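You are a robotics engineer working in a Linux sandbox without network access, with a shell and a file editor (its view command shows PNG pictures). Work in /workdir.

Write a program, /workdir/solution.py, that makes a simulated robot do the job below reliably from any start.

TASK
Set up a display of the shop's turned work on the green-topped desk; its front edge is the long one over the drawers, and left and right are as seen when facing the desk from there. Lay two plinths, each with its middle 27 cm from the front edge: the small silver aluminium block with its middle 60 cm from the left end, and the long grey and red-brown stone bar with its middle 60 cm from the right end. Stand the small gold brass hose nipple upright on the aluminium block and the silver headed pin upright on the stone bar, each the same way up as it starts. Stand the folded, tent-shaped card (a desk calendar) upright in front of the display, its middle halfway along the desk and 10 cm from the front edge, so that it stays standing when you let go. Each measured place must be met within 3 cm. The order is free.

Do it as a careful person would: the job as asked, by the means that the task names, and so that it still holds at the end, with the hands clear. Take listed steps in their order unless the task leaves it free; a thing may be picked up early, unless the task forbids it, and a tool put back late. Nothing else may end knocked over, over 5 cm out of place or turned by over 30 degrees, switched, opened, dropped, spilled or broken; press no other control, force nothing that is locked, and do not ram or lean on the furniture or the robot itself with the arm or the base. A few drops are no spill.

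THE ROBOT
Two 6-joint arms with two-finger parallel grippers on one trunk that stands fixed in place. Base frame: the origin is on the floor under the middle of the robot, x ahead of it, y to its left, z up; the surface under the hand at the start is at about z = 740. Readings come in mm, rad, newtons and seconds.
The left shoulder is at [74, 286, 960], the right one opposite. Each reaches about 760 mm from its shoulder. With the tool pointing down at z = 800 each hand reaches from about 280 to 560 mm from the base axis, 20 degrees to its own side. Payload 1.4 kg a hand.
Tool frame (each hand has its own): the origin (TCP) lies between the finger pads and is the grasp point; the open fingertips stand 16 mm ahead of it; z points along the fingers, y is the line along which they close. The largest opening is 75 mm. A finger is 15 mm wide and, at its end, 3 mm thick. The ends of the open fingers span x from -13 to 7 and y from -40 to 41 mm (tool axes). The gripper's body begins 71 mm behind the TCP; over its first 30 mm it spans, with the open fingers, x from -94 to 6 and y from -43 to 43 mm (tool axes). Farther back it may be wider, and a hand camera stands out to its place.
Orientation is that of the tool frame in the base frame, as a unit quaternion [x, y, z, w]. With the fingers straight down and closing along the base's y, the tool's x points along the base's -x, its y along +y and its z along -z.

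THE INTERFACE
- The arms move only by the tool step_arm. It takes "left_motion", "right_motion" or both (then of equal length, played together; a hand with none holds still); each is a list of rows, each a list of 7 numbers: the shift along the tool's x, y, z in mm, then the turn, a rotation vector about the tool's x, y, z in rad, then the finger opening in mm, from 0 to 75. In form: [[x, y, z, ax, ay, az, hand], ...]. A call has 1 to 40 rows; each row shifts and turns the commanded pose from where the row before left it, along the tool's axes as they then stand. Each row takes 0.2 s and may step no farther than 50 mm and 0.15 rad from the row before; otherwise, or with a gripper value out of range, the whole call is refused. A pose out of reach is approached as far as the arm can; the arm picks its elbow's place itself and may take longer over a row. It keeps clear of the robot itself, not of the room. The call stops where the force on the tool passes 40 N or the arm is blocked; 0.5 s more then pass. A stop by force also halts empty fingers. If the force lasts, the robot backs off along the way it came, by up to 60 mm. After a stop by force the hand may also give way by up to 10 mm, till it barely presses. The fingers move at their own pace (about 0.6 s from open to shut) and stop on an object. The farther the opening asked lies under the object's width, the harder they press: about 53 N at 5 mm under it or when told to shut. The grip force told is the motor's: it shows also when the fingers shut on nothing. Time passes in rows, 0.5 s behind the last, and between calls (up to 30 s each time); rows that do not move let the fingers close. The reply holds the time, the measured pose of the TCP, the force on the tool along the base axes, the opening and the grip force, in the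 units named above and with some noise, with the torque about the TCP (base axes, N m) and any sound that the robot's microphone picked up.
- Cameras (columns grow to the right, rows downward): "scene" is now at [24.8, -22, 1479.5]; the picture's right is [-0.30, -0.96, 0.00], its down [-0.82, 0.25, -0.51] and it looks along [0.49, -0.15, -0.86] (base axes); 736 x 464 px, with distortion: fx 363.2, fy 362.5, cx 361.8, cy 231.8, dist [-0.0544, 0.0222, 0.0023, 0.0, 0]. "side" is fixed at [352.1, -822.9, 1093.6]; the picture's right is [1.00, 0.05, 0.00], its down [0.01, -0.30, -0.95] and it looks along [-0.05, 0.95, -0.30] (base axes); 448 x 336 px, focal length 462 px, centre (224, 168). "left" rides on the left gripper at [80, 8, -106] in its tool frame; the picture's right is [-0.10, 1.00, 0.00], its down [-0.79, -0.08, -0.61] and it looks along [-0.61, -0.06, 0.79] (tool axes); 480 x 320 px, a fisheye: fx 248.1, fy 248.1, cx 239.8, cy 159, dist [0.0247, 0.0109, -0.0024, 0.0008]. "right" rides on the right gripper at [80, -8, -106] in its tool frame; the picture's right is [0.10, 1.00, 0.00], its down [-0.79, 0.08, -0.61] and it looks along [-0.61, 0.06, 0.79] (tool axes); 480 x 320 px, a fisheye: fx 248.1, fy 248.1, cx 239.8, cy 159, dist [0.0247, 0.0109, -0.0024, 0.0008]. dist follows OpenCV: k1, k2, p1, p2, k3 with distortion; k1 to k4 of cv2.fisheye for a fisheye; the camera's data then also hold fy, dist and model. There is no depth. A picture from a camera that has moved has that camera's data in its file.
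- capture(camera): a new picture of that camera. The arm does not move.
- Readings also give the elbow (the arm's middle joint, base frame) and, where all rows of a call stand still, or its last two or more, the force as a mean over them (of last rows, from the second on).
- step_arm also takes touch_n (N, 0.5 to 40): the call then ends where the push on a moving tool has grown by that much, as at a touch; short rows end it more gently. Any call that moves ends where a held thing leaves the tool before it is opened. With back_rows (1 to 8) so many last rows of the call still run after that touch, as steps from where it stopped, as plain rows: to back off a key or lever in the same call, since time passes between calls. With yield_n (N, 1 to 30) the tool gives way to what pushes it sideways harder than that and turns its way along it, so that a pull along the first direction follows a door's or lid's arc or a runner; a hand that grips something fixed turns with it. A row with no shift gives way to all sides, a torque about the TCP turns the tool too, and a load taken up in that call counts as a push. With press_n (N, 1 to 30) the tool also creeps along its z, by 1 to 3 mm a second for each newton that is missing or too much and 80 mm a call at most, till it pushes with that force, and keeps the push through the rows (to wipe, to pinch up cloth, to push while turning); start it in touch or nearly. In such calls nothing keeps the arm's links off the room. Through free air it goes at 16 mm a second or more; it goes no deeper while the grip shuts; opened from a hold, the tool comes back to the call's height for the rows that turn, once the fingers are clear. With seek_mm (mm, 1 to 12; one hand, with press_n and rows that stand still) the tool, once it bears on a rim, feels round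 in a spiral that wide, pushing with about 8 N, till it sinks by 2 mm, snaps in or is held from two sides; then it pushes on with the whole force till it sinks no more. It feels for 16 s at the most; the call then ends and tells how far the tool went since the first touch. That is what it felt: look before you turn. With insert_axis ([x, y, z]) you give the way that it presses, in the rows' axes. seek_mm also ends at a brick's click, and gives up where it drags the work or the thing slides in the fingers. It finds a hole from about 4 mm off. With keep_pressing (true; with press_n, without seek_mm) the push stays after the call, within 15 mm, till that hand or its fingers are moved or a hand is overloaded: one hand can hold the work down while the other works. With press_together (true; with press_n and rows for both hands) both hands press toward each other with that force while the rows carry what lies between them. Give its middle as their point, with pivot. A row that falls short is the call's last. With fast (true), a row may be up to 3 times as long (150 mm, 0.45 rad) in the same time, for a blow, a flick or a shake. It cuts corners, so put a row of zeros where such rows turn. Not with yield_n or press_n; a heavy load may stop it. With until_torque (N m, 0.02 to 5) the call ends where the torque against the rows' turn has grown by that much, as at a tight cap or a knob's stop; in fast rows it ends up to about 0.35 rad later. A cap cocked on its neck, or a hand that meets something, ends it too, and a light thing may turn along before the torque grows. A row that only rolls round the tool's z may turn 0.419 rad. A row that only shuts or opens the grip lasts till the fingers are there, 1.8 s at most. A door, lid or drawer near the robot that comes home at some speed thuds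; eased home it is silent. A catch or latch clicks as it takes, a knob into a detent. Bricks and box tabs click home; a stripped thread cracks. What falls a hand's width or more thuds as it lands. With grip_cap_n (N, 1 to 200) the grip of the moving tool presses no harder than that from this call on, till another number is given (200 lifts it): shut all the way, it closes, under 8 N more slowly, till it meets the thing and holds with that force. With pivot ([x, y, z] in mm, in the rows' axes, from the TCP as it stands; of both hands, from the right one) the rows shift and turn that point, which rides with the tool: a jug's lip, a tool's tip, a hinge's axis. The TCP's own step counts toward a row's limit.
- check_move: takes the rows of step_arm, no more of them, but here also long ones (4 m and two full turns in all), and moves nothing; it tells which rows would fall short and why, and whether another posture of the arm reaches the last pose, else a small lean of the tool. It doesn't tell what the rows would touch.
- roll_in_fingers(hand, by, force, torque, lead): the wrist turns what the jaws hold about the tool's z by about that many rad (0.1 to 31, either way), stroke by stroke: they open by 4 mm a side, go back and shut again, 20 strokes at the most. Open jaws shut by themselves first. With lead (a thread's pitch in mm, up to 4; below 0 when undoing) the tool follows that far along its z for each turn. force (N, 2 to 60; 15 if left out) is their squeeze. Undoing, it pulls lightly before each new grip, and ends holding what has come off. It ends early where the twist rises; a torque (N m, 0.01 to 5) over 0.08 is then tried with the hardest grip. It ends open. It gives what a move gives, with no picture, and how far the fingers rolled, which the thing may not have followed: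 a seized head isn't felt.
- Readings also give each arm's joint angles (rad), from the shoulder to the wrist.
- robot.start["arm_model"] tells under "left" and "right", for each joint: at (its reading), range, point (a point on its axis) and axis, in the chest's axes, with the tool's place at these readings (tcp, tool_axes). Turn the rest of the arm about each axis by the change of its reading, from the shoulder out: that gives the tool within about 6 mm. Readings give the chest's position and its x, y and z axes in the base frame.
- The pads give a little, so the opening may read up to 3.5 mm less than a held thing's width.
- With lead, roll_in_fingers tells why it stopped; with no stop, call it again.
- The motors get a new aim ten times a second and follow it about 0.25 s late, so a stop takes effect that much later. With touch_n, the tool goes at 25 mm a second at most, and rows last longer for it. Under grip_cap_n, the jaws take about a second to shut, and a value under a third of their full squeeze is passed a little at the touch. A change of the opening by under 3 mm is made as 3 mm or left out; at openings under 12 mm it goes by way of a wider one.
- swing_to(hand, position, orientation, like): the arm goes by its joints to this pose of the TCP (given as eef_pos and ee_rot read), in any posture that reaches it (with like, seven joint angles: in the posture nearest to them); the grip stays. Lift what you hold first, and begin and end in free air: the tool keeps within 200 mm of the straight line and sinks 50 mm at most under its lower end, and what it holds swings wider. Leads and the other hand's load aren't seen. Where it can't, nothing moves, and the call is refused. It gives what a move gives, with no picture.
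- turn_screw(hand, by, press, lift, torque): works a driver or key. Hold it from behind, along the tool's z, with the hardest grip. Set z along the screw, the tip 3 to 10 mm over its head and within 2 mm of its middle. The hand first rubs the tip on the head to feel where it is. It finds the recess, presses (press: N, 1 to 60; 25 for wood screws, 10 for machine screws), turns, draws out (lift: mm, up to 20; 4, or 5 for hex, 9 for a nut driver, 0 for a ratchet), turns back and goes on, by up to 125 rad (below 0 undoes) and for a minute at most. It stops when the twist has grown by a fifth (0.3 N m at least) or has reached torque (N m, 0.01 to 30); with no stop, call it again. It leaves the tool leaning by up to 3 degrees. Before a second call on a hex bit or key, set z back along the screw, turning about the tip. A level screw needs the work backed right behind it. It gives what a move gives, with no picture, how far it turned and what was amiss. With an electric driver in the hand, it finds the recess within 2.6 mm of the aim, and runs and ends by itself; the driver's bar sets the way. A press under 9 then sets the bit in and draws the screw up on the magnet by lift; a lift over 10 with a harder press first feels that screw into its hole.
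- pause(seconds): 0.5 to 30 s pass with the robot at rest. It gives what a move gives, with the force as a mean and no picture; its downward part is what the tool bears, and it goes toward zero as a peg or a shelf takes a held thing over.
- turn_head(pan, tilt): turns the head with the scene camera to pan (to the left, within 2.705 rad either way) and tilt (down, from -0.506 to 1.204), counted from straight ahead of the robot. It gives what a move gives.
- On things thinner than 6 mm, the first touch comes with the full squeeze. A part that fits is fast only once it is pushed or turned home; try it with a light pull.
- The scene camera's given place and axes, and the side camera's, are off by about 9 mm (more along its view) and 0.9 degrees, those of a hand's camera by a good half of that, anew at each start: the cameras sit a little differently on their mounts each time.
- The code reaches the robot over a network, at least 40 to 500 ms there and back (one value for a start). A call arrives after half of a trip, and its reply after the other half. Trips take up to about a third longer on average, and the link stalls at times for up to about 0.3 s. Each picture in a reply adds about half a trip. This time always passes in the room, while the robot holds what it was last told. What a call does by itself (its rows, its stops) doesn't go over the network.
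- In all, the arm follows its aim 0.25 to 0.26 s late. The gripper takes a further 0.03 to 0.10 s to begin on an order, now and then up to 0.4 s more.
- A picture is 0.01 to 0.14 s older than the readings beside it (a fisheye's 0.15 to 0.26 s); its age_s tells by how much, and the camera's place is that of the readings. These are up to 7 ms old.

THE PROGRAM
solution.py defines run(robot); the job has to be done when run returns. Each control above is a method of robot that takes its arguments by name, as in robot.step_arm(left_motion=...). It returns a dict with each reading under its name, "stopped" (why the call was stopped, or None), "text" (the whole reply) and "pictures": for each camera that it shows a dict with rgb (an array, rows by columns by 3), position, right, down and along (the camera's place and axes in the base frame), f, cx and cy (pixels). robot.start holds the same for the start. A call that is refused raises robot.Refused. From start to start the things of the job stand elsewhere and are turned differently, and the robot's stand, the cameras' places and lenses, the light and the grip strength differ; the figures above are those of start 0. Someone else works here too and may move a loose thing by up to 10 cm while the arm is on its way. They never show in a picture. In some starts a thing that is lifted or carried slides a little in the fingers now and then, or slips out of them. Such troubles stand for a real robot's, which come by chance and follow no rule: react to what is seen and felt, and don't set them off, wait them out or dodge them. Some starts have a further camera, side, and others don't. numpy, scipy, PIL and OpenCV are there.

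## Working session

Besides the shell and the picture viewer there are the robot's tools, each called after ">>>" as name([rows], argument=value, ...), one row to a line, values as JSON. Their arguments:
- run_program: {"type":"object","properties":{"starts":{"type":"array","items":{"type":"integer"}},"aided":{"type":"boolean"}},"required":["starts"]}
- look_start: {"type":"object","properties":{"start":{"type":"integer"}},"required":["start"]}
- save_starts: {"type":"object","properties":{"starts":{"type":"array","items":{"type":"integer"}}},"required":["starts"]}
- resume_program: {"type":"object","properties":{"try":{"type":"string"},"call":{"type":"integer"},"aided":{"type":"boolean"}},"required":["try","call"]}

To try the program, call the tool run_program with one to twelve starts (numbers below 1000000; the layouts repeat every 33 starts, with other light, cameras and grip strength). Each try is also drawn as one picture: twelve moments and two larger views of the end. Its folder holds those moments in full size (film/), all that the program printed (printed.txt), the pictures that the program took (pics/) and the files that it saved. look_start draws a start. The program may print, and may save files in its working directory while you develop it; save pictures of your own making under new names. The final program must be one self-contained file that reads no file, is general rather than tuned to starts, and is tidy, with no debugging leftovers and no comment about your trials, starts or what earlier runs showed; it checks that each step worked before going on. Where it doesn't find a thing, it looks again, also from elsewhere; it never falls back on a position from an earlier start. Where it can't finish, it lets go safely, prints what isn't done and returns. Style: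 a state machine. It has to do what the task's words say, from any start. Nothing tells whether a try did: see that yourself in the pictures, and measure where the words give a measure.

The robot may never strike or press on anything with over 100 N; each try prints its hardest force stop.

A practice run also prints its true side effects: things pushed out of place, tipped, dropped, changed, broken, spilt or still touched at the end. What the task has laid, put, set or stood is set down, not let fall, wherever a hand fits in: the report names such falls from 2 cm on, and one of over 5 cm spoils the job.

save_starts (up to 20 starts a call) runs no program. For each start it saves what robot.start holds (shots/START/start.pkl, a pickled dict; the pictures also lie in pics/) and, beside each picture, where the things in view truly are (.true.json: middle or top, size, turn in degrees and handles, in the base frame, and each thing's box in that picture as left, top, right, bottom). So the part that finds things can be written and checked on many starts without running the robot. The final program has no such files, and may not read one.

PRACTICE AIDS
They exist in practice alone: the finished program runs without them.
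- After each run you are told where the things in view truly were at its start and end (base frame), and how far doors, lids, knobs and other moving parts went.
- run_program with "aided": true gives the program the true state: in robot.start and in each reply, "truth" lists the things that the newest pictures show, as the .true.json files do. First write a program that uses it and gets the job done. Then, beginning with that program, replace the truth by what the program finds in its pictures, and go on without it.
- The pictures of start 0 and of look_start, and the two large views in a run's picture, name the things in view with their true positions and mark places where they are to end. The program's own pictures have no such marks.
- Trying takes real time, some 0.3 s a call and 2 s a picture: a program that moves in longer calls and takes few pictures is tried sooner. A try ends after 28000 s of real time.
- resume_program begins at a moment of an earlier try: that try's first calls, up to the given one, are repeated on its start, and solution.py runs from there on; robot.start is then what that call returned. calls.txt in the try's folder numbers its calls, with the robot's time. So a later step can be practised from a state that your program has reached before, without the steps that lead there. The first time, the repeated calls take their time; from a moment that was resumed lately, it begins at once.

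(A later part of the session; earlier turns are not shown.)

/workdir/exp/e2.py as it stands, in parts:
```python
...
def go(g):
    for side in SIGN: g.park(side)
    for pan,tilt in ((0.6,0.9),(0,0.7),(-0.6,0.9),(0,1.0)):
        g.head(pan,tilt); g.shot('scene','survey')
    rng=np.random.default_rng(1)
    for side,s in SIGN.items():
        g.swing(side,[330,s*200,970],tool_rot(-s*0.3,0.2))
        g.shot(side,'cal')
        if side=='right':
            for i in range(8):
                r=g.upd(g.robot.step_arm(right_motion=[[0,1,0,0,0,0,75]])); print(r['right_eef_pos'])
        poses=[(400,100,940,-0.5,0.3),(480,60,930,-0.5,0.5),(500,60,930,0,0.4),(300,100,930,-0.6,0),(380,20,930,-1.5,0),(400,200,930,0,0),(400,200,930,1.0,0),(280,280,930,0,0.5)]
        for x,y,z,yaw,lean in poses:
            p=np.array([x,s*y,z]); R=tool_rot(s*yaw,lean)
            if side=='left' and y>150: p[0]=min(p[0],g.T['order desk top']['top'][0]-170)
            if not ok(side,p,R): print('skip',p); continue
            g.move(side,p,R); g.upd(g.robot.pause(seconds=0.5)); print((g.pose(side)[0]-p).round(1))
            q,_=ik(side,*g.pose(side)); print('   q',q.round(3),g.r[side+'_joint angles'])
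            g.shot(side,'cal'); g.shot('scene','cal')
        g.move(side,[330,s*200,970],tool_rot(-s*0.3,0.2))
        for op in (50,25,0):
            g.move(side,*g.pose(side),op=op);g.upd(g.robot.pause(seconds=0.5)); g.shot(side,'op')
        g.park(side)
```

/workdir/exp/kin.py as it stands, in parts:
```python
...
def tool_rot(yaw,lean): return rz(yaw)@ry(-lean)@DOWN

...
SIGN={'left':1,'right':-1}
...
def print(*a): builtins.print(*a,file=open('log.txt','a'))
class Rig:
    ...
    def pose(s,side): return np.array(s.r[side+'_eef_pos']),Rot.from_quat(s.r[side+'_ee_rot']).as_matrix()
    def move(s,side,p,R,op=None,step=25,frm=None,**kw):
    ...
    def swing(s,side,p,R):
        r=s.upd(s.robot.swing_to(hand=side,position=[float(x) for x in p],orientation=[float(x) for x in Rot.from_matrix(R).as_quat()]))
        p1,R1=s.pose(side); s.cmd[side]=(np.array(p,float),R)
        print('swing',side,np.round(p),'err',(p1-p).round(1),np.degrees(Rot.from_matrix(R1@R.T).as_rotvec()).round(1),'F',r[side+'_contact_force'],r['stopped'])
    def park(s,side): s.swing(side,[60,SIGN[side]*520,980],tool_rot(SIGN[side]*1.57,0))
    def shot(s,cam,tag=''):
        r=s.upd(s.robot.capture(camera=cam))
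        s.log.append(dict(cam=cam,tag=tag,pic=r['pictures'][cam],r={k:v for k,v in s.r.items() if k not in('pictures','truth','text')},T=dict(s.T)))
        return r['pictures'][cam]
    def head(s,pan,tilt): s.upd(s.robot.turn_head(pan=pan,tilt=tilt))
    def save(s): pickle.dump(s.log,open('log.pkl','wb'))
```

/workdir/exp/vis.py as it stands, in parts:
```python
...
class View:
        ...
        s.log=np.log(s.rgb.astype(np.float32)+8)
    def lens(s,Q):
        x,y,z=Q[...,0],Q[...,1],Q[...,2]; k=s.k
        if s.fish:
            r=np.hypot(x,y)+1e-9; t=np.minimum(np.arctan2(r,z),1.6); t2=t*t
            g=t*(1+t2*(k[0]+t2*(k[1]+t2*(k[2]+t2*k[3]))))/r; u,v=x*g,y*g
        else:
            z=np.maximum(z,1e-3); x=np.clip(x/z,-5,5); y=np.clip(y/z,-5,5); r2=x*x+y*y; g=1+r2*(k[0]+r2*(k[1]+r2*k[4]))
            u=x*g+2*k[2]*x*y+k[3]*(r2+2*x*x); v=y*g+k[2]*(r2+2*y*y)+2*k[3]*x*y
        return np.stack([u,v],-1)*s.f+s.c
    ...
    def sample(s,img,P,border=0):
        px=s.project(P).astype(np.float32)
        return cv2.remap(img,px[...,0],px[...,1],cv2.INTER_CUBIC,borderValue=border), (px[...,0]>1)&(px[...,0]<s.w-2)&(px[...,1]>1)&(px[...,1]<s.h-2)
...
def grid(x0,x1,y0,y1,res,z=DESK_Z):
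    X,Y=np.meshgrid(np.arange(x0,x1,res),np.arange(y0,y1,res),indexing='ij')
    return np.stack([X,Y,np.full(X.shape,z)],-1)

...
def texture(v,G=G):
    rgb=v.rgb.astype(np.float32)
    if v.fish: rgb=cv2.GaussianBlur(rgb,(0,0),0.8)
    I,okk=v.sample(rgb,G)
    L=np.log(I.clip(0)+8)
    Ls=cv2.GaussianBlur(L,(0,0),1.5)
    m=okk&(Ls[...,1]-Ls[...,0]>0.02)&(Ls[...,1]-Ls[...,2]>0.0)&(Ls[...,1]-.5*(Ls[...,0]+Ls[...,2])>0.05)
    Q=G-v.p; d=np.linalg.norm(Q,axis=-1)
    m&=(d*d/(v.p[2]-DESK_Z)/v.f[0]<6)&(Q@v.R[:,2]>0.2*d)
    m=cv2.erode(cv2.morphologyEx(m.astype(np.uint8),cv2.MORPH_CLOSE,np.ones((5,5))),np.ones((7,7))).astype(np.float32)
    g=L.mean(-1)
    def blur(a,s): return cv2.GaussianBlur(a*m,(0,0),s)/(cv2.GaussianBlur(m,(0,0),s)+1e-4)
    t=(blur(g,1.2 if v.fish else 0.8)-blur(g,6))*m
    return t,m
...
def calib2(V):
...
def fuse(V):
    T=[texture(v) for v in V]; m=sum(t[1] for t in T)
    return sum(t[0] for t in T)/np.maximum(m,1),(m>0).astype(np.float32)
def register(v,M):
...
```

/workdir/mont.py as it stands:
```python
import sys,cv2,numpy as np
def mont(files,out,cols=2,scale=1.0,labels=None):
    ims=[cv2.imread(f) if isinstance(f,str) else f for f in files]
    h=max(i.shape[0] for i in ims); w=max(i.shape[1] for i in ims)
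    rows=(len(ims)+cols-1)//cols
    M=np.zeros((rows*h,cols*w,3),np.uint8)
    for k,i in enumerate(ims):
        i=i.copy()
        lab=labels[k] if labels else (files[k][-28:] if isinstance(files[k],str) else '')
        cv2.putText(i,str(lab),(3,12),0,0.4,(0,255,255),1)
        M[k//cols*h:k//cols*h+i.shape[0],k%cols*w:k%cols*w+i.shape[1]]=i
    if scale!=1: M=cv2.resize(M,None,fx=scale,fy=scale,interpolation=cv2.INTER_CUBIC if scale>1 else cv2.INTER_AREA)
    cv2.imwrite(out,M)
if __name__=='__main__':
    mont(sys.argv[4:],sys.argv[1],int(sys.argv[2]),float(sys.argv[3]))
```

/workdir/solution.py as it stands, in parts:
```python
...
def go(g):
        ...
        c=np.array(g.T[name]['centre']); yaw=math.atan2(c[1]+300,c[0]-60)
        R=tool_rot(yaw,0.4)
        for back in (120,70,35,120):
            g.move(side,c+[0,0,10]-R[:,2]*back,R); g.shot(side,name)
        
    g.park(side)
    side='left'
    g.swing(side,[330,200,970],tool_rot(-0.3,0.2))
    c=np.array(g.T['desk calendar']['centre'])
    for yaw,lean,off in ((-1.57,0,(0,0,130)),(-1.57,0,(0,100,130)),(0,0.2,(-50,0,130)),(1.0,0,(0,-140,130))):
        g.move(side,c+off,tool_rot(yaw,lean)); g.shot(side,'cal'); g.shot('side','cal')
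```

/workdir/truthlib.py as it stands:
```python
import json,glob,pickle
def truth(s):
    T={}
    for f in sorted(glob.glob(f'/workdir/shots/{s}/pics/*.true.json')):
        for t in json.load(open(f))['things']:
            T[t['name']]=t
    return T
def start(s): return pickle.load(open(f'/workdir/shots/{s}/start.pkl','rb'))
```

View /workdir/tmp/a.png

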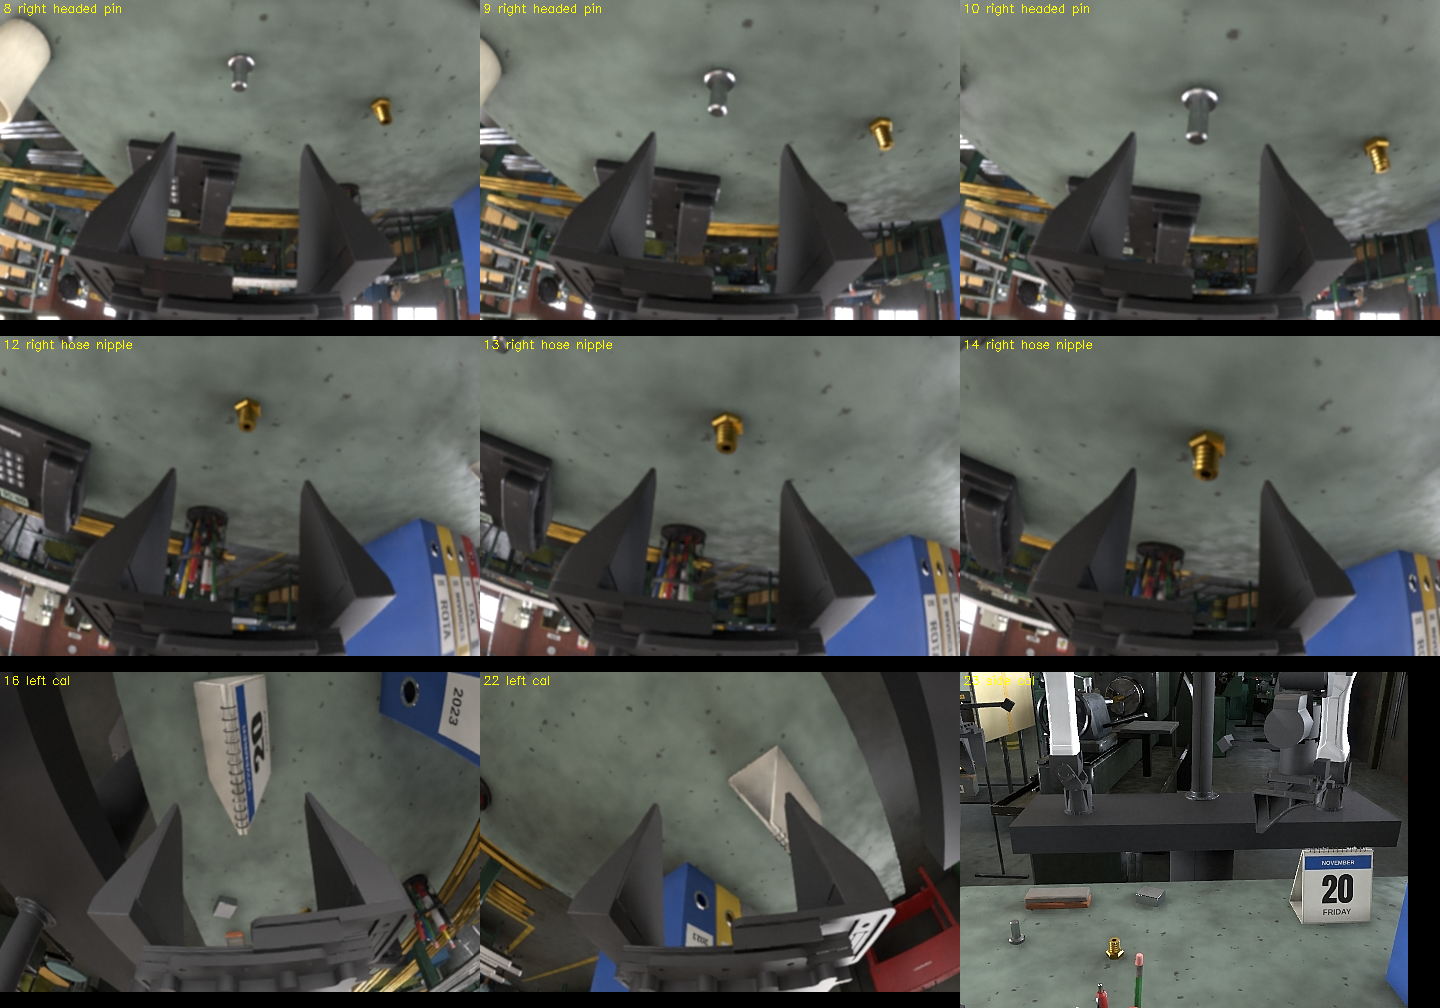

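```bash
cd /workdir; cat > tmp/t.py <<'E'
import sys,pickle,time; sys.path[:0]=['/workdir','/workdir/exp']
from vis import *
from truthlib import *
from mont import mont
np.set_printoptions(precision=2,suppress=True,linewidth=170)
ims=[];rows=[]
for s in range(33):
    d=start(s); o=[]
    for c in ('scene','left','right'):
        v=View(d['pictures'][c])
        I,okk=v.sample(cv2.GaussianBlur(v.log,(0,0),1),grid(340,620,-300,200,5))
        I=I[okk]; g=I[:,1]-.5*(I[:,0]+I[:,2]); w=I[:,0]-I[:,2]
        t=np.percentile(g,85); m=g>t-0.05
        o.append(f"g {np.median(g[m]):.2f} low {np.percentile(g,8):5.2f} w {np.median(w[m]):5.2f}±{w[m].std():.2f} L {np.exp(np.median(I[m,1])):3.0f}")
    print(s,' | '.join(o))
E
python3 tmp/t.py
```

```text
0 g 0.06 low -0.04 w -0.07±0.11 L 119 | g 0.09 low -0.01 w -0.07±0.12 L 146 | g 0.07 low -0.01 w -0.06±0.01 L 145
1 g 0.09 low -0.01 w  0.03±0.04 L 130 | g 0.10 low  0.01 w  0.08±0.03 L 118 | g 0.11 low  0.03 w -0.13±0.05 L 152
2 g 0.07 low -0.02 w  0.11±0.07 L 112 | g 0.06 low -0.02 w  0.13±0.05 L 124 | g 0.08 low -0.00 w  0.11±0.02 L 112
3 g 0.10 low  0.01 w  0.02±0.09 L 124 | g 0.07 low -0.02 w  0.13±0.10 L 127 | g 0.11 low  0.03 w -0.01±0.09 L 138
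4 g 0.08 low -0.02 w  0.02±0.11 L 106 | g 0.08 low -0.02 w  0.06±0.06 L 117 | g 0.08 low -0.01 w  0.05±0.02 L 128
5 g 0.09 low -0.01 w  0.12±0.08 L 127 | g 0.11 low  0.03 w  0.11±0.08 L 102 | g 0.11 low  0.02 w  0.11±0.09 L 129
6 g 0.09 low -0.01 w -0.08±0.08 L 115 | g 0.07 low -0.02 w -0.08±0.08 L 116 | g 0.08 low -0.02 w -0.08±0.10 L 124
7 g 0.08 low -0.01 w -0.01±0.08 L  98 | g 0.09 low -0.01 w  0.05±0.10 L 100 | g 0.07 low  0.05 w -0.00±0.09 L 122
8 g 0.09 low  0.03 w  0.08±0.07 L 103 | g 0.11 low  0.03 w  0.02±0.02 L 125 | g 0.10 low  0.04 w  0.05±0.04 L 103
9 g 0.11 low  0.01 w -0.05±0.02 L  88 | g 0.09 low -0.00 w  0.03±0.09 L 103 | g 0.07 low -0.01 w -0.01±0.01 L 116
10 g 0.07 low -0.03 w  0.08±0.05 L 114 | g 0.07 low -0.02 w  0.05±0.10 L 142 | g 0.06 low -0.01 w  0.00±0.08 L 132
11 g 0.08 low -0.02 w  0.13±0.09 L  97 | g 0.10 low  0.02 w  0.04±0.08 L 146 | g 0.09 low  0.02 w  0.01±0.10 L 146
12 g 0.11 low  0.03 w  0.17±0.01 L 108 | g 0.09 low  0.02 w  0.07±0.01 L 139 | g 0.08 low  0.01 w  0.07±0.01 L 143
13 g 0.10 low  0.02 w  0.04±0.09 L 103 | g 0.09 low  0.01 w  0.01±0.07 L 116 | g 0.11 low  0.03 w -0.02±0.10 L 113
14 g 0.12 low  0.02 w  0.14±0.10 L 115 | g 0.11 low  0.02 w  0.17±0.09 L 118 | g 0.11 low  0.04 w  0.15±0.09 L 118
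15 g 0.11 low  0.01 w  0.15±0.09 L 117 | g 0.11 low  0.02 w  0.08±0.09 L 143 | g 0.10 low  0.01 w  0.18±0.07 L 150
16 g 0.07 low -0.02 w  0.07±0.08 L 100 | g 0.08 low -0.01 w  0.12±0.09 L 104 | g 0.08 low  0.01 w  0.04±0.09 L 117
17 g 0.09 low -0.00 w -0.08±0.08 L 122 | g 0.06 low -0.02 w  0.08±0.10 L 128 | g 0.06 low -0.03 w  0.08±0.09 L 132
18 g 0.09 low -0.00 w  0.14±0.07 L 138 | g 0.09 low  0.01 w  0.16±0.08 L 151 | g 0.10 low  0.02 w  0.12±0.09 L 145
19 g 0.07 low -0.02 w  0.16±0.01 L 121 | g 0.08 low -0.00 w  0.16±0.10 L 113 | g 0.08 low  0.00 w  0.11±0.11 L 113
20 g 0.07 low -0.00 w  0.30±0.08 L 110 | g 0.11 low  0.02 w  0.03±0.08 L 119 | g 0.09 low  0.05 w  0.15±0.08 L 116
21 g 0.07 low -0.02 w  0.09±0.08 L 140 | g 0.08 low -0.00 w  0.09±0.08 L 127 | g 0.08 low -0.01 w  0.09±0.10 L 119
22 g 0.08 low -0.01 w  0.05±0.08 L 125 | g 0.08 low -0.01 w  0.10±0.10 L 114 | g 0.07 low  0.04 w  0.13±0.08 L 122
23 g 0.08 low  0.07 w  0.07±0.06 L 120 | g 0.08 low  0.06 w  0.09±0.08 L 121 | g 0.07 low  0.04 w  0.07±0.10 L 110
24 g 0.10 low -0.01 w  0.07±0.01 L 114 | g 0.09 low -0.00 w  0.05±0.01 L 134 | g 0.09 low -0.00 w  0.05±0.01 L 147
25 g 0.07 low -0.02 w  0.07±0.01 L 106 | g 0.08 low -0.00 w  0.05±0.01 L 115 | g 0.07 low -0.01 w  0.08±0.02 L 120
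26 g 0.08 low -0.02 w  0.07±0.10 L  96 | g 0.09 low  0.00 w  0.00±0.09 L 110 | g 0.08 low -0.02 w  0.02±0.09 L 138
27 g 0.09 low -0.01 w -0.01±0.07 L 114 | g 0.09 low  0.01 w  0.03±0.09 L 100 | g 0.08 low -0.00 w  0.10±0.09 L 138
28 g 0.11 low  0.01 w -0.02±0.09 L 103 | g 0.09 low  0.01 w -0.02±0.09 L 108 | g 0.10 low  0.01 w -0.03±0.09 L 136
29 g 0.09 low  0.01 w  0.07±0.08 L 113 | g 0.09 low  0.08 w  0.12±0.08 L 117 | g 0.09 low  0.02 w  0.07±0.08 L 122
30 g 0.09 low -0.01 w  0.10±0.10 L 122 | g 0.10 low  0.00 w  0.04±0.10 L 118 | g 0.09 low  0.04 w -0.02±0.08 L 135
31 g 0.09 low -0.01 w  0.05±0.01 L 119 | g 0.08 low -0.01 w  0.12±0.02 L 171 | g 0.08 low  0.00 w  0.05±0.04 L 144
32 g 0.09 low  0.00 w  0.10±0.10 L 107 | g 0.10 low  0.02 w  0.08±0.01 L 111 | g 0.10 low  0.02 w  0.04±0.05 L 115
```

```bash
cd /workdir; python3 - <<'E'
s=open('exp/vis.py').read()
s=s.replace("    def lens(s,Q):","""        ch=np.stack([s.log[...,1]-.5*(s.log[...,0]+s.log[...,2]),s.log[...,0]-s.log[...,2]],-1)
        I,okk=s.sample(cv2.GaussianBlur(ch,(0,0),1.5),grid(250,800,-600,600,6)); I=I[okk]
        if len(I)<50: I=ch.reshape(-1,2)
        H,a,b=np.histogram2d(I[:,0],I[:,1],(np.arange(.04,.17,.005),np.arange(-.3,.45,.01)))
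        i,j=np.unravel_index(ndi.gaussian_filter(H,1.5,mode='constant').argmax(),H.shape)
        near=(np.abs(I-[a[i],b[j]])<[.025,.05]).all(1)
        s.tint=np.median(I[near],0) if near.any() else np.array([.09,.05])
        s.ch=(ch-s.tint).astype(np.float32)
    def lens(s,Q):""")
s=s.replace("m=okk&(Ls[...,1]-Ls[...,0]>0.02)&(Ls[...,1]-Ls[...,2]>0.0)&(Ls[...,1]-.5*(Ls[...,0]+Ls[...,2])>0.05)","m=okk&(np.abs(Ls[...,0]-Ls[...,2]-v.tint[1])<0.1)&(np.abs(Ls[...,1]-.5*(Ls[...,0]+Ls[...,2])-v.tint[0])<0.04)")
open('exp/vis.py','w').write(s)
E
cat > tmp/t.py <<'E'
import sys,pickle,time; sys.path[:0]=['/workdir','/workdir/exp']
from vis import *
from mont import mont
ims=[]
for run,i,crop in (('004_start2',3,(150,60)),('005_start7',3,(150,120)),('005_start7',10,(0,0)),('004_start0',3,(170,100))):
    v=View(pickle.load(open(f'runs/{run}/log.pkl','rb'))[i]['pic'])
    ch=cv2.GaussianBlur(v.ch,(0,0),.7)
    sl=np.s_[crop[1]:crop[1]+220,crop[0]:crop[0]+480]
    ims+=[v.rgb[sl][...,::-1].copy()]+[cv2.cvtColor((a).clip(0,255).astype(np.uint8)[sl],8) for a in (200+ch[...,0]*1600,128+ch[...,1]*700)]
mont(ims,'tmp/a.png',3)
E
python3 tmp/t.py
```

```text
(no output)
```

View /workdir/tmp/a.png

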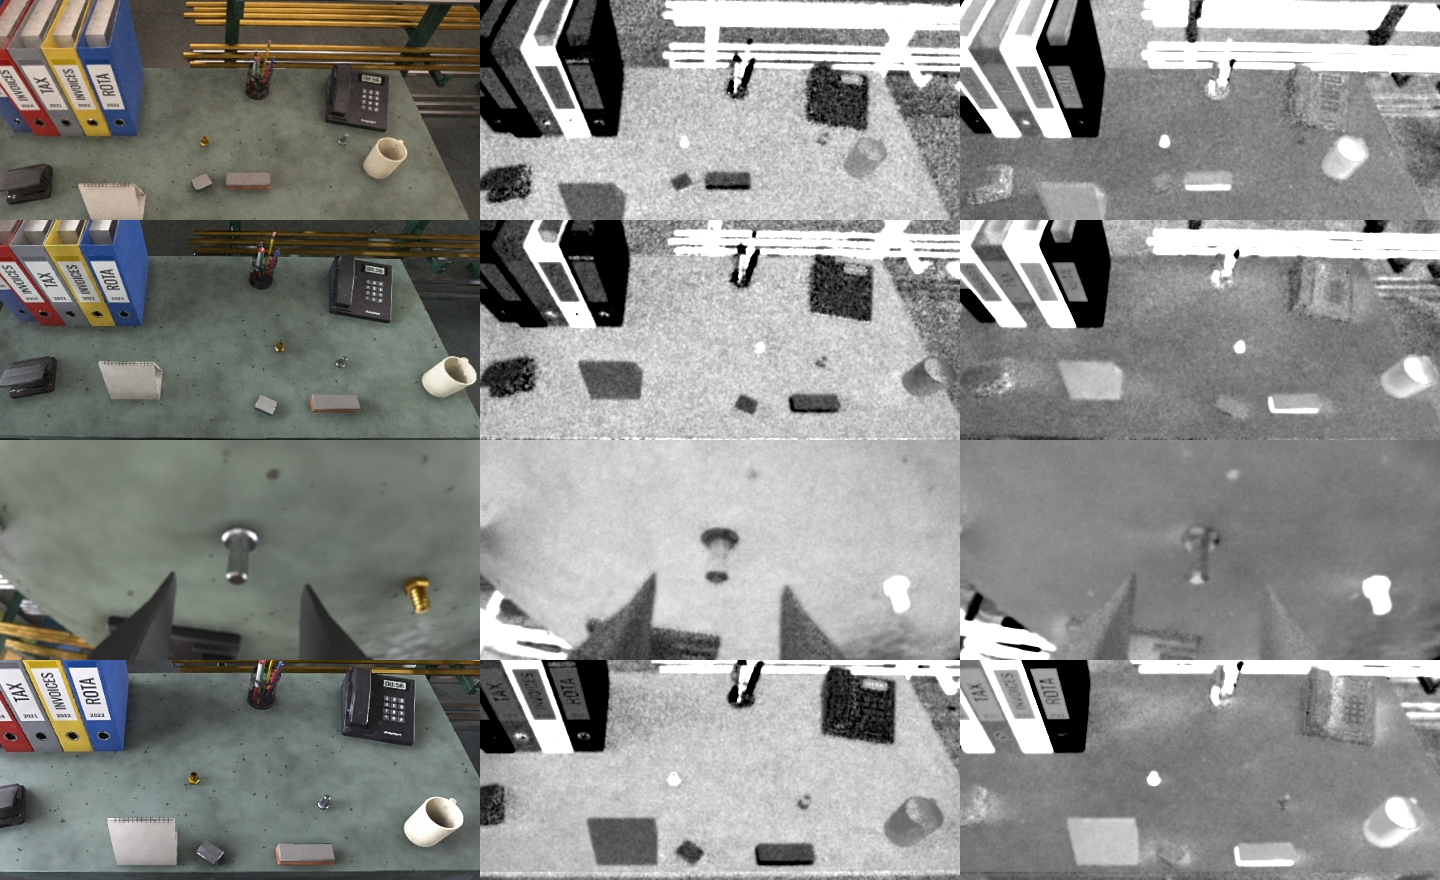

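```bash
cd /workdir; cat > exp/e4.py <<'E'
def run(robot):
    g=Rig(robot)
    try: go(g)
    finally: g.save()
def true_pose(g,side,M,tag=''):
    v=View(g.shot(side,tag)); q=register(v,M); p,R=g.pose(side); dR=v.R@v.R0.T
    print('reg',q,(v.p+dR@(p-v.p0)).round(1))
    return v.p+dR@(p-v.p0),dR@R
def go(g):
    import os
    k=int(os.getcwd().split('start')[-1])
    depth,cap={3:(8,200),4:(8,15),5:(2,15),6:(16,15),8:(8,6),9:(-4,25)}[k]
    for side in SIGN: g.park(side)
    V=[]
    for pan,tilt in ((0.6,0.9),(0,0.7),(-0.6,0.9),(0,1.1)):
        g.head(pan,tilt); V.append(View(g.shot('scene','survey')))
    calib2(V); M=fuse(V)
    side='left'
    g.swing(side,[330,200,970],tool_rot(-0.3,0.2))
    c=np.array(g.T['desk calendar']['centre']); top=c+[0,0,65]
    def rep(tag):
        g.shot(side,tag); g.shot('side',tag); t=g.T['desk calendar']; print('   ==',tag,t['centre'],t['size'],t['yaw'],t['tilt'],t['foot_top_z'])
    R=tool_rot(-1.571,0.15); p=top+[0,0,45]
    g.move(side,p,R,op=50)
    tp,tR=true_pose(g,side,M)
    p=p+(p-tp); R=R@tR.T@R
    g.move(side,p,R)
    tp,tR=true_pose(g,side,M)
    p=p+top-[0,0,depth]-tp
    g.move(side,p,R,step=10); true_pose(g,side,M)
    g.move(side,p,R,op=0,grip_cap_n=cap); g.move(side,p,R); rep('shut')
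    g.move(side,p+[0,0,22],R,step=6); rep('lift')
    goal=np.array(g.T['order desk top']['top'])+[-225,0,0]; d=goal-c; d[2]=0
    d=np.array([20,0,0.])
    g.move(side,p+[0,0,22]+d,R,step=15); rep('moved')
    g.move(side,p+[0,0,4]+d,R,step=6); rep('low')
    for dz in (1,-2,-5,-8):
        g.move(side,p+[0,0,dz]+d,R,step=6)
    rep('down')
    g.move(side,*g.cmd[side],op=50); rep('open')
    g.move(side,p+[0,0,60]+d,R); rep('away')
E
cat exp/kin.py exp/vis.py exp/e4.py > solution.py
```

```text
(no output)
```

>>> run_program(starts=[3,4,5,6,8,9], aided=true)

```text
start 3: the program ran to its end; ended at 39 s after 42 calls; force stops 0; side effects: none; picture: runs/006_start3/film.png
truly, at the start (base frame, mm): aluminium block middle [319.0, -114.0, 750.0], turned 7.0 degrees; order desk top top [580.0, -50.0, 740.0], turned -90.0 degrees; oil stone middle [341.0, -367.0, 754.0], turned 90.0 degrees; hose nipple middle [357.0, -168.0, 755.0], turned -24.0 degrees; headed pin middle [509.0, -460.0, 760.0], turned 60.0 degrees; desk calendar middle [350.0, 63.0, 805.0], turned 90.0 degrees; order desk first drawer middle [431.0, 175.0, 623.0], slid to 0.0 (shut 0.0, open 335.0); order desk second drawer middle [431.0, -275.0, 623.0], slid to 0.0 (shut 0.0, open 335.0); mug middle [410.0, -641.0, 787.0], turned -50.0 degrees
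truly, at the end (base frame, mm): aluminium block middle [319.0, -114.0, 750.0], turned 7.0 degrees; order desk top top [580.0, -50.0, 740.0], turned -90.0 degrees; oil stone middle [341.0, -367.0, 754.0], turned 90.0 degrees; hose nipple middle [357.0, -168.0, 755.0], turned -24.0 degrees; headed pin middle [509.0, -460.0, 760.0], turned 60.0 degrees; desk calendar middle [372.0, 62.0, 805.0], turned 89.0 degrees; order desk first drawer middle [431.0, 175.0, 623.0], slid to 0.0 (shut 0.0, open 335.0); ring binder middle [730.0, 214.0, 899.0], turned -90.0 degrees; mug middle [410.0, -641.0, 787.0], turned -50.0 degrees; hole punch middle [410.0, 450.0, 759.0], turned -78.0 degrees; ring binder middle [730.0, 294.0, 899.0], turned -90.0 degrees; order desk second drawer middle [431.0, -275.0, 623.0], slid to 0.0 (shut 0.0, open 335.0)
truly, parts that move: order desk first drawer slides from 0 (shut) to 335 (open) mm: 0 at the start, 0 to 0 on the way, 0 at the end; order desk second drawer slides from 0 (shut) to 335 (open) mm: 0 at the start, 0 to 0 on the way, 0 at the end; hole punch lever turns from 0 (shut) to 16 (open) degrees: -0 at the start, -0 to -0 on the way, -0 at the end

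start 4: the program ran to its end; ended at 42 s after 42 calls; force stops 0; side effects: none; picture: runs/006_start4/film.png
truly, at the start (base frame, mm): aluminium block middle [344.0, 28.0, 750.0], turned -155.0 degrees; order desk top top [630.0, 0.0, 740.0], turned -90.0 degrees; oil stone middle [348.0, -89.0, 754.0], turned 90.0 degrees; hose nipple middle [334.0, 108.0, 755.0], turned -12.0 degrees; headed pin middle [385.0, -180.0, 760.0], turned -12.0 degrees; desk calendar middle [443.0, 200.0, 805.0], turned 90.0 degrees; order desk second drawer middle [481.0, -225.0, 623.0], slid to 0.0 (shut 0.0, open 335.0); mug middle [403.0, -500.0, 787.0], turned -50.0 degrees
truly, at the end (base frame, mm): aluminium block middle [344.0, 28.0, 750.0], turned -155.0 degrees; order desk top top [630.0, 0.0, 740.0], turned -90.0 degrees; oil stone middle [348.0, -89.0, 754.0], turned 90.0 degrees; hose nipple middle [334.0, 108.0, 755.0], turned -12.0 degrees; headed pin middle [385.0, -180.0, 760.0], turned -12.0 degrees; desk calendar middle [467.0, 198.0, 805.0], turned 91.0 degrees; order desk first drawer middle [481.0, 225.0, 623.0], slid to 0.0 (shut 0.0, open 335.0); hole punch lever middle [450.0, 498.0, 798.0], turned to -0.0 degrees (shut 0.0, open 16.0); ring binder middle [780.0, 264.0, 899.0], turned -90.0 degrees; hole punch middle [460.0, 500.0, 759.0], turned -78.0 degrees; ring binder middle [780.0, 344.0, 899.0], turned -90.0 degrees; ring binder middle [780.0, 423.0, 899.0], turned -90.0 degrees; mug middle [403.0, -500.0, 787.0], turned -50.0 degrees; ring binder middle [780.0, 503.0, 899.0], turned -90.0 degrees
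truly, parts that move: order desk second drawer slides from 0 (shut) to 335 (open) mm: 0 at the start, 0 to 0 on the way, 0 at the end; hole punch lever turns from 0 (shut) to 16 (open) degrees: -0 at the start, -0 to -0 on the way, -0 at the end; order desk first drawer slides from 0 (shut) to 335 (open) mm: 0 at the start, 0 to 0 on the way, 0 at the end

start 5: the program ran to its end; ended at 46 s after 42 calls; force stops 0; side effects: none; picture: runs/006_start5/film.png
truly, at the start (base frame, mm): aluminium block middle [366.0, 148.0, 750.0], turned 3.0 degrees; order desk top top [580.0, 50.0, 740.0], turned -90.0 degrees; oil stone middle [344.0, -87.0, 754.0], turned 90.0 degrees; hose nipple middle [402.0, -5.0, 755.0], turned 135.0 degrees; headed pin middle [463.0, -302.0, 760.0], turned -110.0 degrees; desk calendar middle [449.0, 387.0, 805.0], turned 90.0 degrees; order desk second drawer middle [431.0, -175.0, 623.0], slid to 0.0 (shut 0.0, open 335.0); order desk first drawer middle [431.0, 275.0, 623.0], slid to 0.0 (shut 0.0, open 335.0); ring binder middle [730.0, 314.0, 899.0], turned -90.0 degrees; hole punch lever middle [400.0, 548.0, 798.0], turned to -0.0 degrees (shut 0.0, open 16.0); mug middle [410.0, -482.0, 787.0], turned -50.0 degrees; ring binder middle [730.0, 394.0, 899.0], turned -90.0 degrees; pencil middle [753.0, -94.0, 829.0], turned -29.0 degrees; hole punch middle [410.0, 550.0, 759.0], turned -78.0 degrees; pen middle [756.0, -125.0, 815.0], turned 29.0 degrees
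truly, at the end (base frame, mm): aluminium block middle [366.0, 148.0, 750.0], turned 3.0 degrees; order desk top top [580.0, 50.0, 740.0], turned -90.0 degrees; oil stone middle [344.0, -87.0, 754.0], turned 90.0 degrees; hose nipple middle [402.0, -5.0, 755.0], turned 135.0 degrees; headed pin middle [463.0, -302.0, 760.0], turned -110.0 degrees; desk calendar middle [464.0, 389.0, 805.0], turned 91.0 degrees; hole punch lever middle [400.0, 548.0, 798.0], turned to -0.0 degrees (shut 0.0, open 16.0); hole punch middle [410.0, 550.0, 759.0], turned -78.0 degrees; ring binder middle [730.0, 394.0, 899.0], turned -90.0 degrees; ring binder middle [730.0, 314.0, 899.0], turned -90.0 degrees; ring binder middle [730.0, 473.0, 899.0], turned -90.0 degrees; ring binder middle [730.0, 553.0, 899.0], turned -90.0 degrees; order desk first drawer middle [431.0, 275.0, 623.0], slid to 0.0 (shut 0.0, open 335.0); box file middle [730.0, 629.0, 920.0], turned -90.0 degrees; mug middle [410.0, -482.0, 787.0], turned -50.0 degrees
truly, parts that move: order desk second drawer slides from 0 (shut) to 335 (open) mm: 0 at the start, 0 to 0 on the way, 0 at the end; order desk first drawer slides from 0 (shut) to 335 (open) mm: 0 at the start, 0 to 0 on the way, 0 at the end; hole punch lever turns from 0 (shut) to 16 (open) degrees: -0 at the start, -0 to -0 on the way, -0 at the end

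start 6: the program ran to its end; ended at 37 s after 42 calls; force stops 0; side effects: none; picture: runs/006_start6/film.png
truly, at the start (base frame, mm): aluminium block middle [427.0, 114.0, 750.0], turned -164.0 degrees; order desk top top [630.0, 50.0, 740.0], turned -90.0 degrees; oil stone middle [428.0, -162.0, 754.0], turned 90.0 degrees; hose nipple middle [501.0, 114.0, 755.0], turned 5.0 degrees; headed pin middle [613.0, -154.0, 760.0], turned -118.0 degrees; desk calendar middle [518.0, 255.0, 805.0], turned 90.0 degrees; hole punch lever middle [450.0, 548.0, 798.0], turned to -0.0 degrees (shut 0.0, open 16.0); hole punch middle [460.0, 550.0, 759.0], turned -78.0 degrees; order desk second drawer middle [481.0, -175.0, 623.0], slid to 0.0 (shut 0.0, open 335.0); mug middle [504.0, -450.0, 787.0], turned -50.0 degrees; order desk first drawer middle [481.0, 275.0, 623.0], slid to 0.0 (shut 0.0, open 335.0)
truly, at the end (base frame, mm): aluminium block middle [427.0, 114.0, 750.0], turned -164.0 degrees; order desk top top [630.0, 50.0, 740.0], turned -90.0 degrees; oil stone middle [428.0, -162.0, 754.0], turned 90.0 degrees; hose nipple middle [501.0, 114.0, 755.0], turned 5.0 degrees; headed pin middle [613.0, -154.0, 760.0], turned -118.0 degrees; desk calendar middle [533.0, 252.0, 805.0], turned 90.0 degrees; ring binder middle [780.0, 314.0, 899.0], turned -90.0 degrees; ring binder middle [780.0, 394.0, 899.0], turned -90.0 degrees; order desk first drawer middle [481.0, 275.0, 623.0], slid to 0.0 (shut 0.0, open 335.0); ring binder middle [780.0, 473.0, 899.0], turned -90.0 degrees; hole punch lever middle [450.0, 548.0, 798.0], turned to -0.0 degrees (shut 0.0, open 16.0); hole punch middle [460.0, 550.0, 759.0], turned -78.0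 degrees; ring binder middle [780.0, 553.0, 899.0], turned -90.0 degrees; pencil middle [803.0, -93.0, 829.0], turned -29.0 degrees
truly, parts that move: hole punch lever turns from 0 (shut) to 16 (open) degrees: -0 at the start, -0 to -0 on the way, -0 at the end; order desk second drawer slides from 0 (shut) to 335 (open) mm: 0 at the start, 0 to 0 on the way, 0 at the end; order desk first drawer slides from 0 (shut) to 335 (open) mm: 0 at the start, 0 to 0 on the way, 0 at the end

start 8: the program ran to its end; ended at 39 s after 42 calls; force stops 0; side effects: none; picture: runs/006_start8/film.png
truly, at the start (base frame, mm): aluminium block middle [267.0, 20.0, 750.0], turned 111.0 degrees; order desk top top [530.0, 0.0, 740.0], turned -90.0 degrees; oil stone middle [283.0, -165.0, 754.0], turned 90.0 degrees; hose nipple middle [336.0, -121.0, 755.0], turned 115.0 degrees; headed pin middle [544.0, -324.0, 760.0], turned -48.0 degrees; desk calendar middle [412.0, 256.0, 805.0], turned 90.0 degrees; order desk second drawer middle [381.0, -225.0, 623.0], slid to 0.0 (shut 0.0, open 335.0); order desk first drawer middle [381.0, 225.0, 623.0], slid to 0.0 (shut 0.0, open 335.0); ring binder middle [680.0, 264.0, 899.0], turned -90.0 degrees; pencil middle [703.0, -144.0, 829.0], turned -29.0 degrees; pen middle [706.0, -175.0, 815.0], turned 29.0 degrees; mug middle [360.0, -601.0, 787.0], turned -50.0 degrees; pen middle [729.0, -188.0, 815.0], turned 91.0 degrees; handset middle [677.0, -416.0, 806.0], turned -103.0 degrees; hole punch lever middle [350.0, 498.0, 798.0], turned to -0.0 degrees (shut 0.0, open 16.0); ring binder middle [680.0, 344.0, 899.0], turned -90.0 degrees
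truly, at the end (base frame, mm): aluminium block middle [267.0, 20.0, 750.0], turned 111.0 degrees; order desk top top [530.0, 0.0, 740.0], turned -90.0 degrees; oil stone middle [283.0, -165.0, 754.0], turned 90.0 degrees; hose nipple middle [336.0, -121.0, 755.0], turned 115.0 degrees; headed pin middle [544.0, -324.0, 760.0], turned -48.0 degrees; desk calendar middle [434.0, 256.0, 805.0], turned 90.0 degrees; ring binder middle [680.0, 264.0, 899.0], turned -90.0 degrees; ring binder middle [680.0, 344.0, 899.0], turned -90.0 degrees; hole punch lever middle [350.0, 498.0, 798.0], turned to -0.0 degrees (shut 0.0, open 16.0); order desk first drawer middle [381.0, 225.0, 623.0], slid to 0.0 (shut 0.0, open 335.0); ring binder middle [680.0, 423.0, 899.0], turned -90.0 degrees; hole punch middle [360.0, 500.0, 759.0], turned -78.0 degrees; ring binder middle [680.0, 503.0, 899.0], turned -90.0 degrees; mug middle [360.0, -601.0, 787.0], turned -50.0 degrees; box file middle [680.0, 579.0, 920.0], turned -90.0 degrees
truly, parts that move: order desk second drawer slides from 0 (shut) to 335 (open) mm: 0 at the start, 0 to 0 on the way, 0 at the end; order desk first drawer slides from 0 (shut) to 335 (open) mm: 0 at the start, 0 to 0 on the way, 0 at the end; hole punch lever turns from 0 (shut) to 16 (open) degrees: -0 at the start, -0 to -0 on the way, -0 at the end

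start 9: the program ran to its end; ended at 40 s after 42 calls; force stops 0; side effects: none; picture: runs/006_start9/film.png
truly, at the start (base frame, mm): aluminium block middle [363.0, -32.0, 750.0], turned 80.0 degrees; order desk top top [530.0, 0.0, 740.0], turned -90.0 degrees; oil stone middle [359.0, -150.0, 754.0], turned 90.0 degrees; hose nipple middle [577.0, 89.0, 755.0], turned 21.0 degrees; headed pin middle [575.0, -282.0, 760.0], turned -136.0 degrees; desk calendar middle [390.0, 225.0, 805.0], turned 90.0 degrees; order desk first drawer middle [381.0, 225.0, 623.0], slid to 0.0 (shut 0.0, open 335.0); order desk second drawer middle [381.0, -225.0, 623.0], slid to 0.0 (shut 0.0, open 335.0); ring binder middle [680.0, 264.0, 899.0], turned -90.0 degrees; mug middle [456.0, -500.0, 787.0], turned -50.0 degrees; hole punch lever middle [350.0, 498.0, 798.0], turned to -0.0 degrees (shut 0.0, open 16.0); ring binder middle [680.0, 344.0, 899.0], turned -90.0 degrees; pencil middle [703.0, -144.0, 829.0], turned -29.0 degrees; pen middle [706.0, -175.0, 815.0], turned 29.0 degrees; hole punch middle [360.0, 500.0, 759.0], turned -78.0 degrees
truly, at the end (base frame, mm): aluminium block middle [363.0, -32.0, 750.0], turned 80.0 degrees; order desk top top [530.0, 0.0, 740.0], turned -90.0 degrees; oil stone middle [359.0, -150.0, 754.0], turned 90.0 degrees; hose nipple middle [577.0, 89.0, 755.0], turned 21.0 degrees; headed pin middle [575.0, -282.0, 760.0], turned -136.0 degrees; desk calendar middle [411.0, 222.0, 805.0], turned 90.0 degrees; ring binder middle [680.0, 264.0, 899.0], turned -90.0 degrees; ring binder middle [680.0, 344.0, 899.0], turned -90.0 degrees; order desk first drawer middle [381.0, 225.0, 623.0], slid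 to 0.0 (shut 0.0, open 335.0); hole punch lever middle [350.0, 498.0, 798.0], turned to -0.0 degrees (shut 0.0, open 16.0); hole punch middle [360.0, 500.0, 759.0], turned -78.0 degrees; ring binder middle [680.0, 423.0, 899.0], turned -90.0 degrees; ring binder middle [680.0, 503.0, 899.0], turned -90.0 degrees; mug middle [456.0, -500.0, 787.0], turned -50.0 degrees
truly, parts that move: order desk first drawer slides from 0 (shut) to 335 (open) mm: 0 at the start, 0 to 0 on the way, 0 at the end; order desk second drawer slides from 0 (shut) to 335 (open) mm: 0 at the start, 0 to 0 on the way, 0 at the end; hole punch lever turns from 0 (shut) to 16 (open) degrees: -0 at the start, -0 to -0 on the way, -0 at the end
```

```bash
cd /workdir; for s in 3 4 5 6 8 9; do echo "# $s"; tail -n +9 runs/006_start$s/log.txt | sed -E 's/move left //; s/np.[a-z0-9]+//g; s/\] \[[^]]*\] F/] F/; s/None \[\]//; s/\[130.0, 84.0, 130.0\]//; s/reg \(.*\)/reg/' | if [ $s = 3 ]; then cat; else sed -n '1p;3,4p;6p;8p;14,15p;17p'; fi; done; python3 - <<'E'
import sys,pickle; sys.path[:0]=['/workdir']
from mont import *
ims=[];lab=[]
for s in (3,6,8):
    L=pickle.load(open(f'runs/006_start{s}/log.pkl','rb'))
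    for l in L:
        if l['tag']=='lift': ims.append(l['pic']['rgb'][...,::-1].copy()); lab.append(s)
mont(ims[::2]+ims[1::2],'tmp/a.png',3,1,lab[::2]*2)
E
```

```text
# 3
reg [353.4  59.2 867.3]
[354.  53. 859.] err [ 0.5 -0.6  4.5] F [-1.4, 1.4, 1.5] op 19.9 50.0 
[354.  53. 859.] err [ 0.5 -0.6  4.5] F [-1.1, 0.6, 0.6] op 19.9 50.0 
   == shut [354.0, 63.0, 805.0]  90.0 0 [740.0, 870.0]
[354.  53. 881.] err [-2.2  1.9 -6.9] F [-0.4, 1.2, -4.0] op 19.9 50.5 
   == lift [351.0, 67.0, 815.0]  90.0 2 [748.0, 882.0]
[374.  53. 881.] err [-1.6  0.2 -0.4] F [-4.2, 2.7, -1.7] op 19.9 50.4 
   == moved [371.0, 63.0, 822.0]  89.0 0 [757.0, 887.0]
[374.  53. 863.] err [-1.2 -0.9  4. ] F [-0.4, -0.2, 0.4] op 19.9 49.4 
   == low [372.0, 62.0, 809.0]  89.0 0 [743.0, 874.0]
[374.  53. 860.] err [-0.7 -1.1  4.1] F [-2.4, 0.2, 0.5] op 19.9 50.2 
[374.  53. 857.] err [-0.9 -1.4  6.4] F [-0.3, 0.7, 1.6] op 19.9 49.5 
[374.  53. 854.] err [-1.  -1.5  9.4] F [1.6, -1.5, 5.3] op 19.9 49.8 
[374.  53. 851.] err [-0.8 -1.3 12.2] F [3.1, -2.5, 5.9] op 19.9 50.1 
   == down [372.0, 62.0, 805.0]  89.0 0 [740.0, 870.0]
[374.  53. 851.] err [-1.4 -1.1 12.8] F [-1.0, 0.9, 0.0] op 49.8 0.1 
   == open [372.0, 62.0, 805.0]  89.0 0 [740.0, 870.0]
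[374.  53. 919.] err [-2.5  0.1 -7.6] F [-3.8, 2.8, -2.2] op 49.8 0.0 
   == away [372.0, 62.0, 805.0]  89.0 0 [740.0, 870.0]
# 4
reg [447.1 200.4 865.9]
[448. 203. 859.] err [-0.3  0.5  2.5] F [0.4, -0.4, 1.9] op 20.5 13.5 
   == shut [445.0, 200.0, 805.0]  91.0 0 [740.0, 870.0]
   == lift [440.0, 201.0, 813.0]  91.0 2 [747.0, 879.0]
   == moved [463.0, 199.0, 822.0]  91.0 0 [757.0, 887.0]
[468. 203. 851.] err [ 0.9 -0.9 10.1] F [5.1, -3.0, 5.3] op 20.5 13.2 
   == down [467.0, 198.0, 805.0]  91.0 0 [740.0, 870.0]
   == open [467.0, 198.0, 805.0]  91.0 0 [740.0, 870.0]
# 5
reg [450.3 387.4 872.8]
[446. 392. 869.] err [ 1.4 -0.8  2.7] F [2.5, 0.1, 2.3] op 14.5 15.0 
   == shut [447.0, 387.0, 805.0]  91.0 0 [740.0, 870.0]
   == lift [442.0, 387.0, 816.0]  91.0 1 [751.0, 882.0]
   == moved [464.0, 391.0, 823.0]  91.0 0 [758.0, 888.0]
[466. 392. 861.] err [ 0.7 -0.2 10.4] F [5.2, 1.3, 6.7] op 14.3 14.6 
   == down [465.0, 390.0, 805.0]  91.0 0 [740.0, 870.0]
   == open [464.0, 389.0, 805.0]  91.0 0 [740.0, 870.0]
# 6
reg [519.6 254.5 866.1]
[514. 245. 855.] err [2.1 1.3 3.3] F [1.6, 0.7, 1.1] op 23.2 13.8 
   == shut [517.0, 255.0, 805.0]  90.0 0 [740.0, 870.0]
   == lift [511.0, 255.0, 818.0]  90.0 1 [752.0, 884.0]
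   == moved [532.0, 252.0, 822.0]  90.0 1 [757.0, 888.0]
[534. 245. 847.] err [ 0.2 -0.4 11.2] F [8.2, -2.0, 6.0] op 23.2 13.1 
   == down [534.0, 252.0, 805.0]  90.0 0 [740.0, 870.0]
   == open [533.0, 252.0, 805.0]  90.0 0 [740.0, 870.0]
# 8
reg [417.3 256.1 864.8]
[416. 255. 858.] err [-0.  -0.7  1.9] F [0.2, -0.1, 1.0] op 21.8 7.0 
   == shut [413.0, 256.0, 805.0]  90.0 0 [740.0, 870.0]
   == lift [409.0, 257.0, 815.0]  90.0 1 [749.0, 882.0]
   == moved [431.0, 256.0, 822.0]  90.0 0 [757.0, 887.0]
[436. 255. 850.] err [ 0.5 -0.7  9.6] F [2.6, -0.5, 5.4] op 21.8 6.8 
   == down [434.0, 256.0, 805.0]  90.0 0 [740.0, 870.0]
   == open [434.0, 256.0, 805.0]  90.0 0 [740.0, 870.0]
# 9
reg [391.9 225.1 877.6]
[390. 222. 871.] err [ 0.7 -0.4  3.4] F [-2.8, 1.3, 1.7] op 13.2 24.8 
   == shut [392.0, 225.0, 805.0]  90.0 0 [740.0, 870.0]
   == lift [388.0, 226.0, 816.0]  90.0 2 [750.0, 883.0]
   == moved [408.0, 222.0, 822.0]  90.0 0 [757.0, 887.0]
[410. 222. 863.] err [-0.  -1.7 11.1] F [2.3, -1.0, 7.3] op 13.1 25.1 
   == down [411.0, 222.0, 805.0]  90.0 0 [740.0, 870.0]
   == open [411.0, 222.0, 805.0]  90.0 0 [740.0, 870.0]
```

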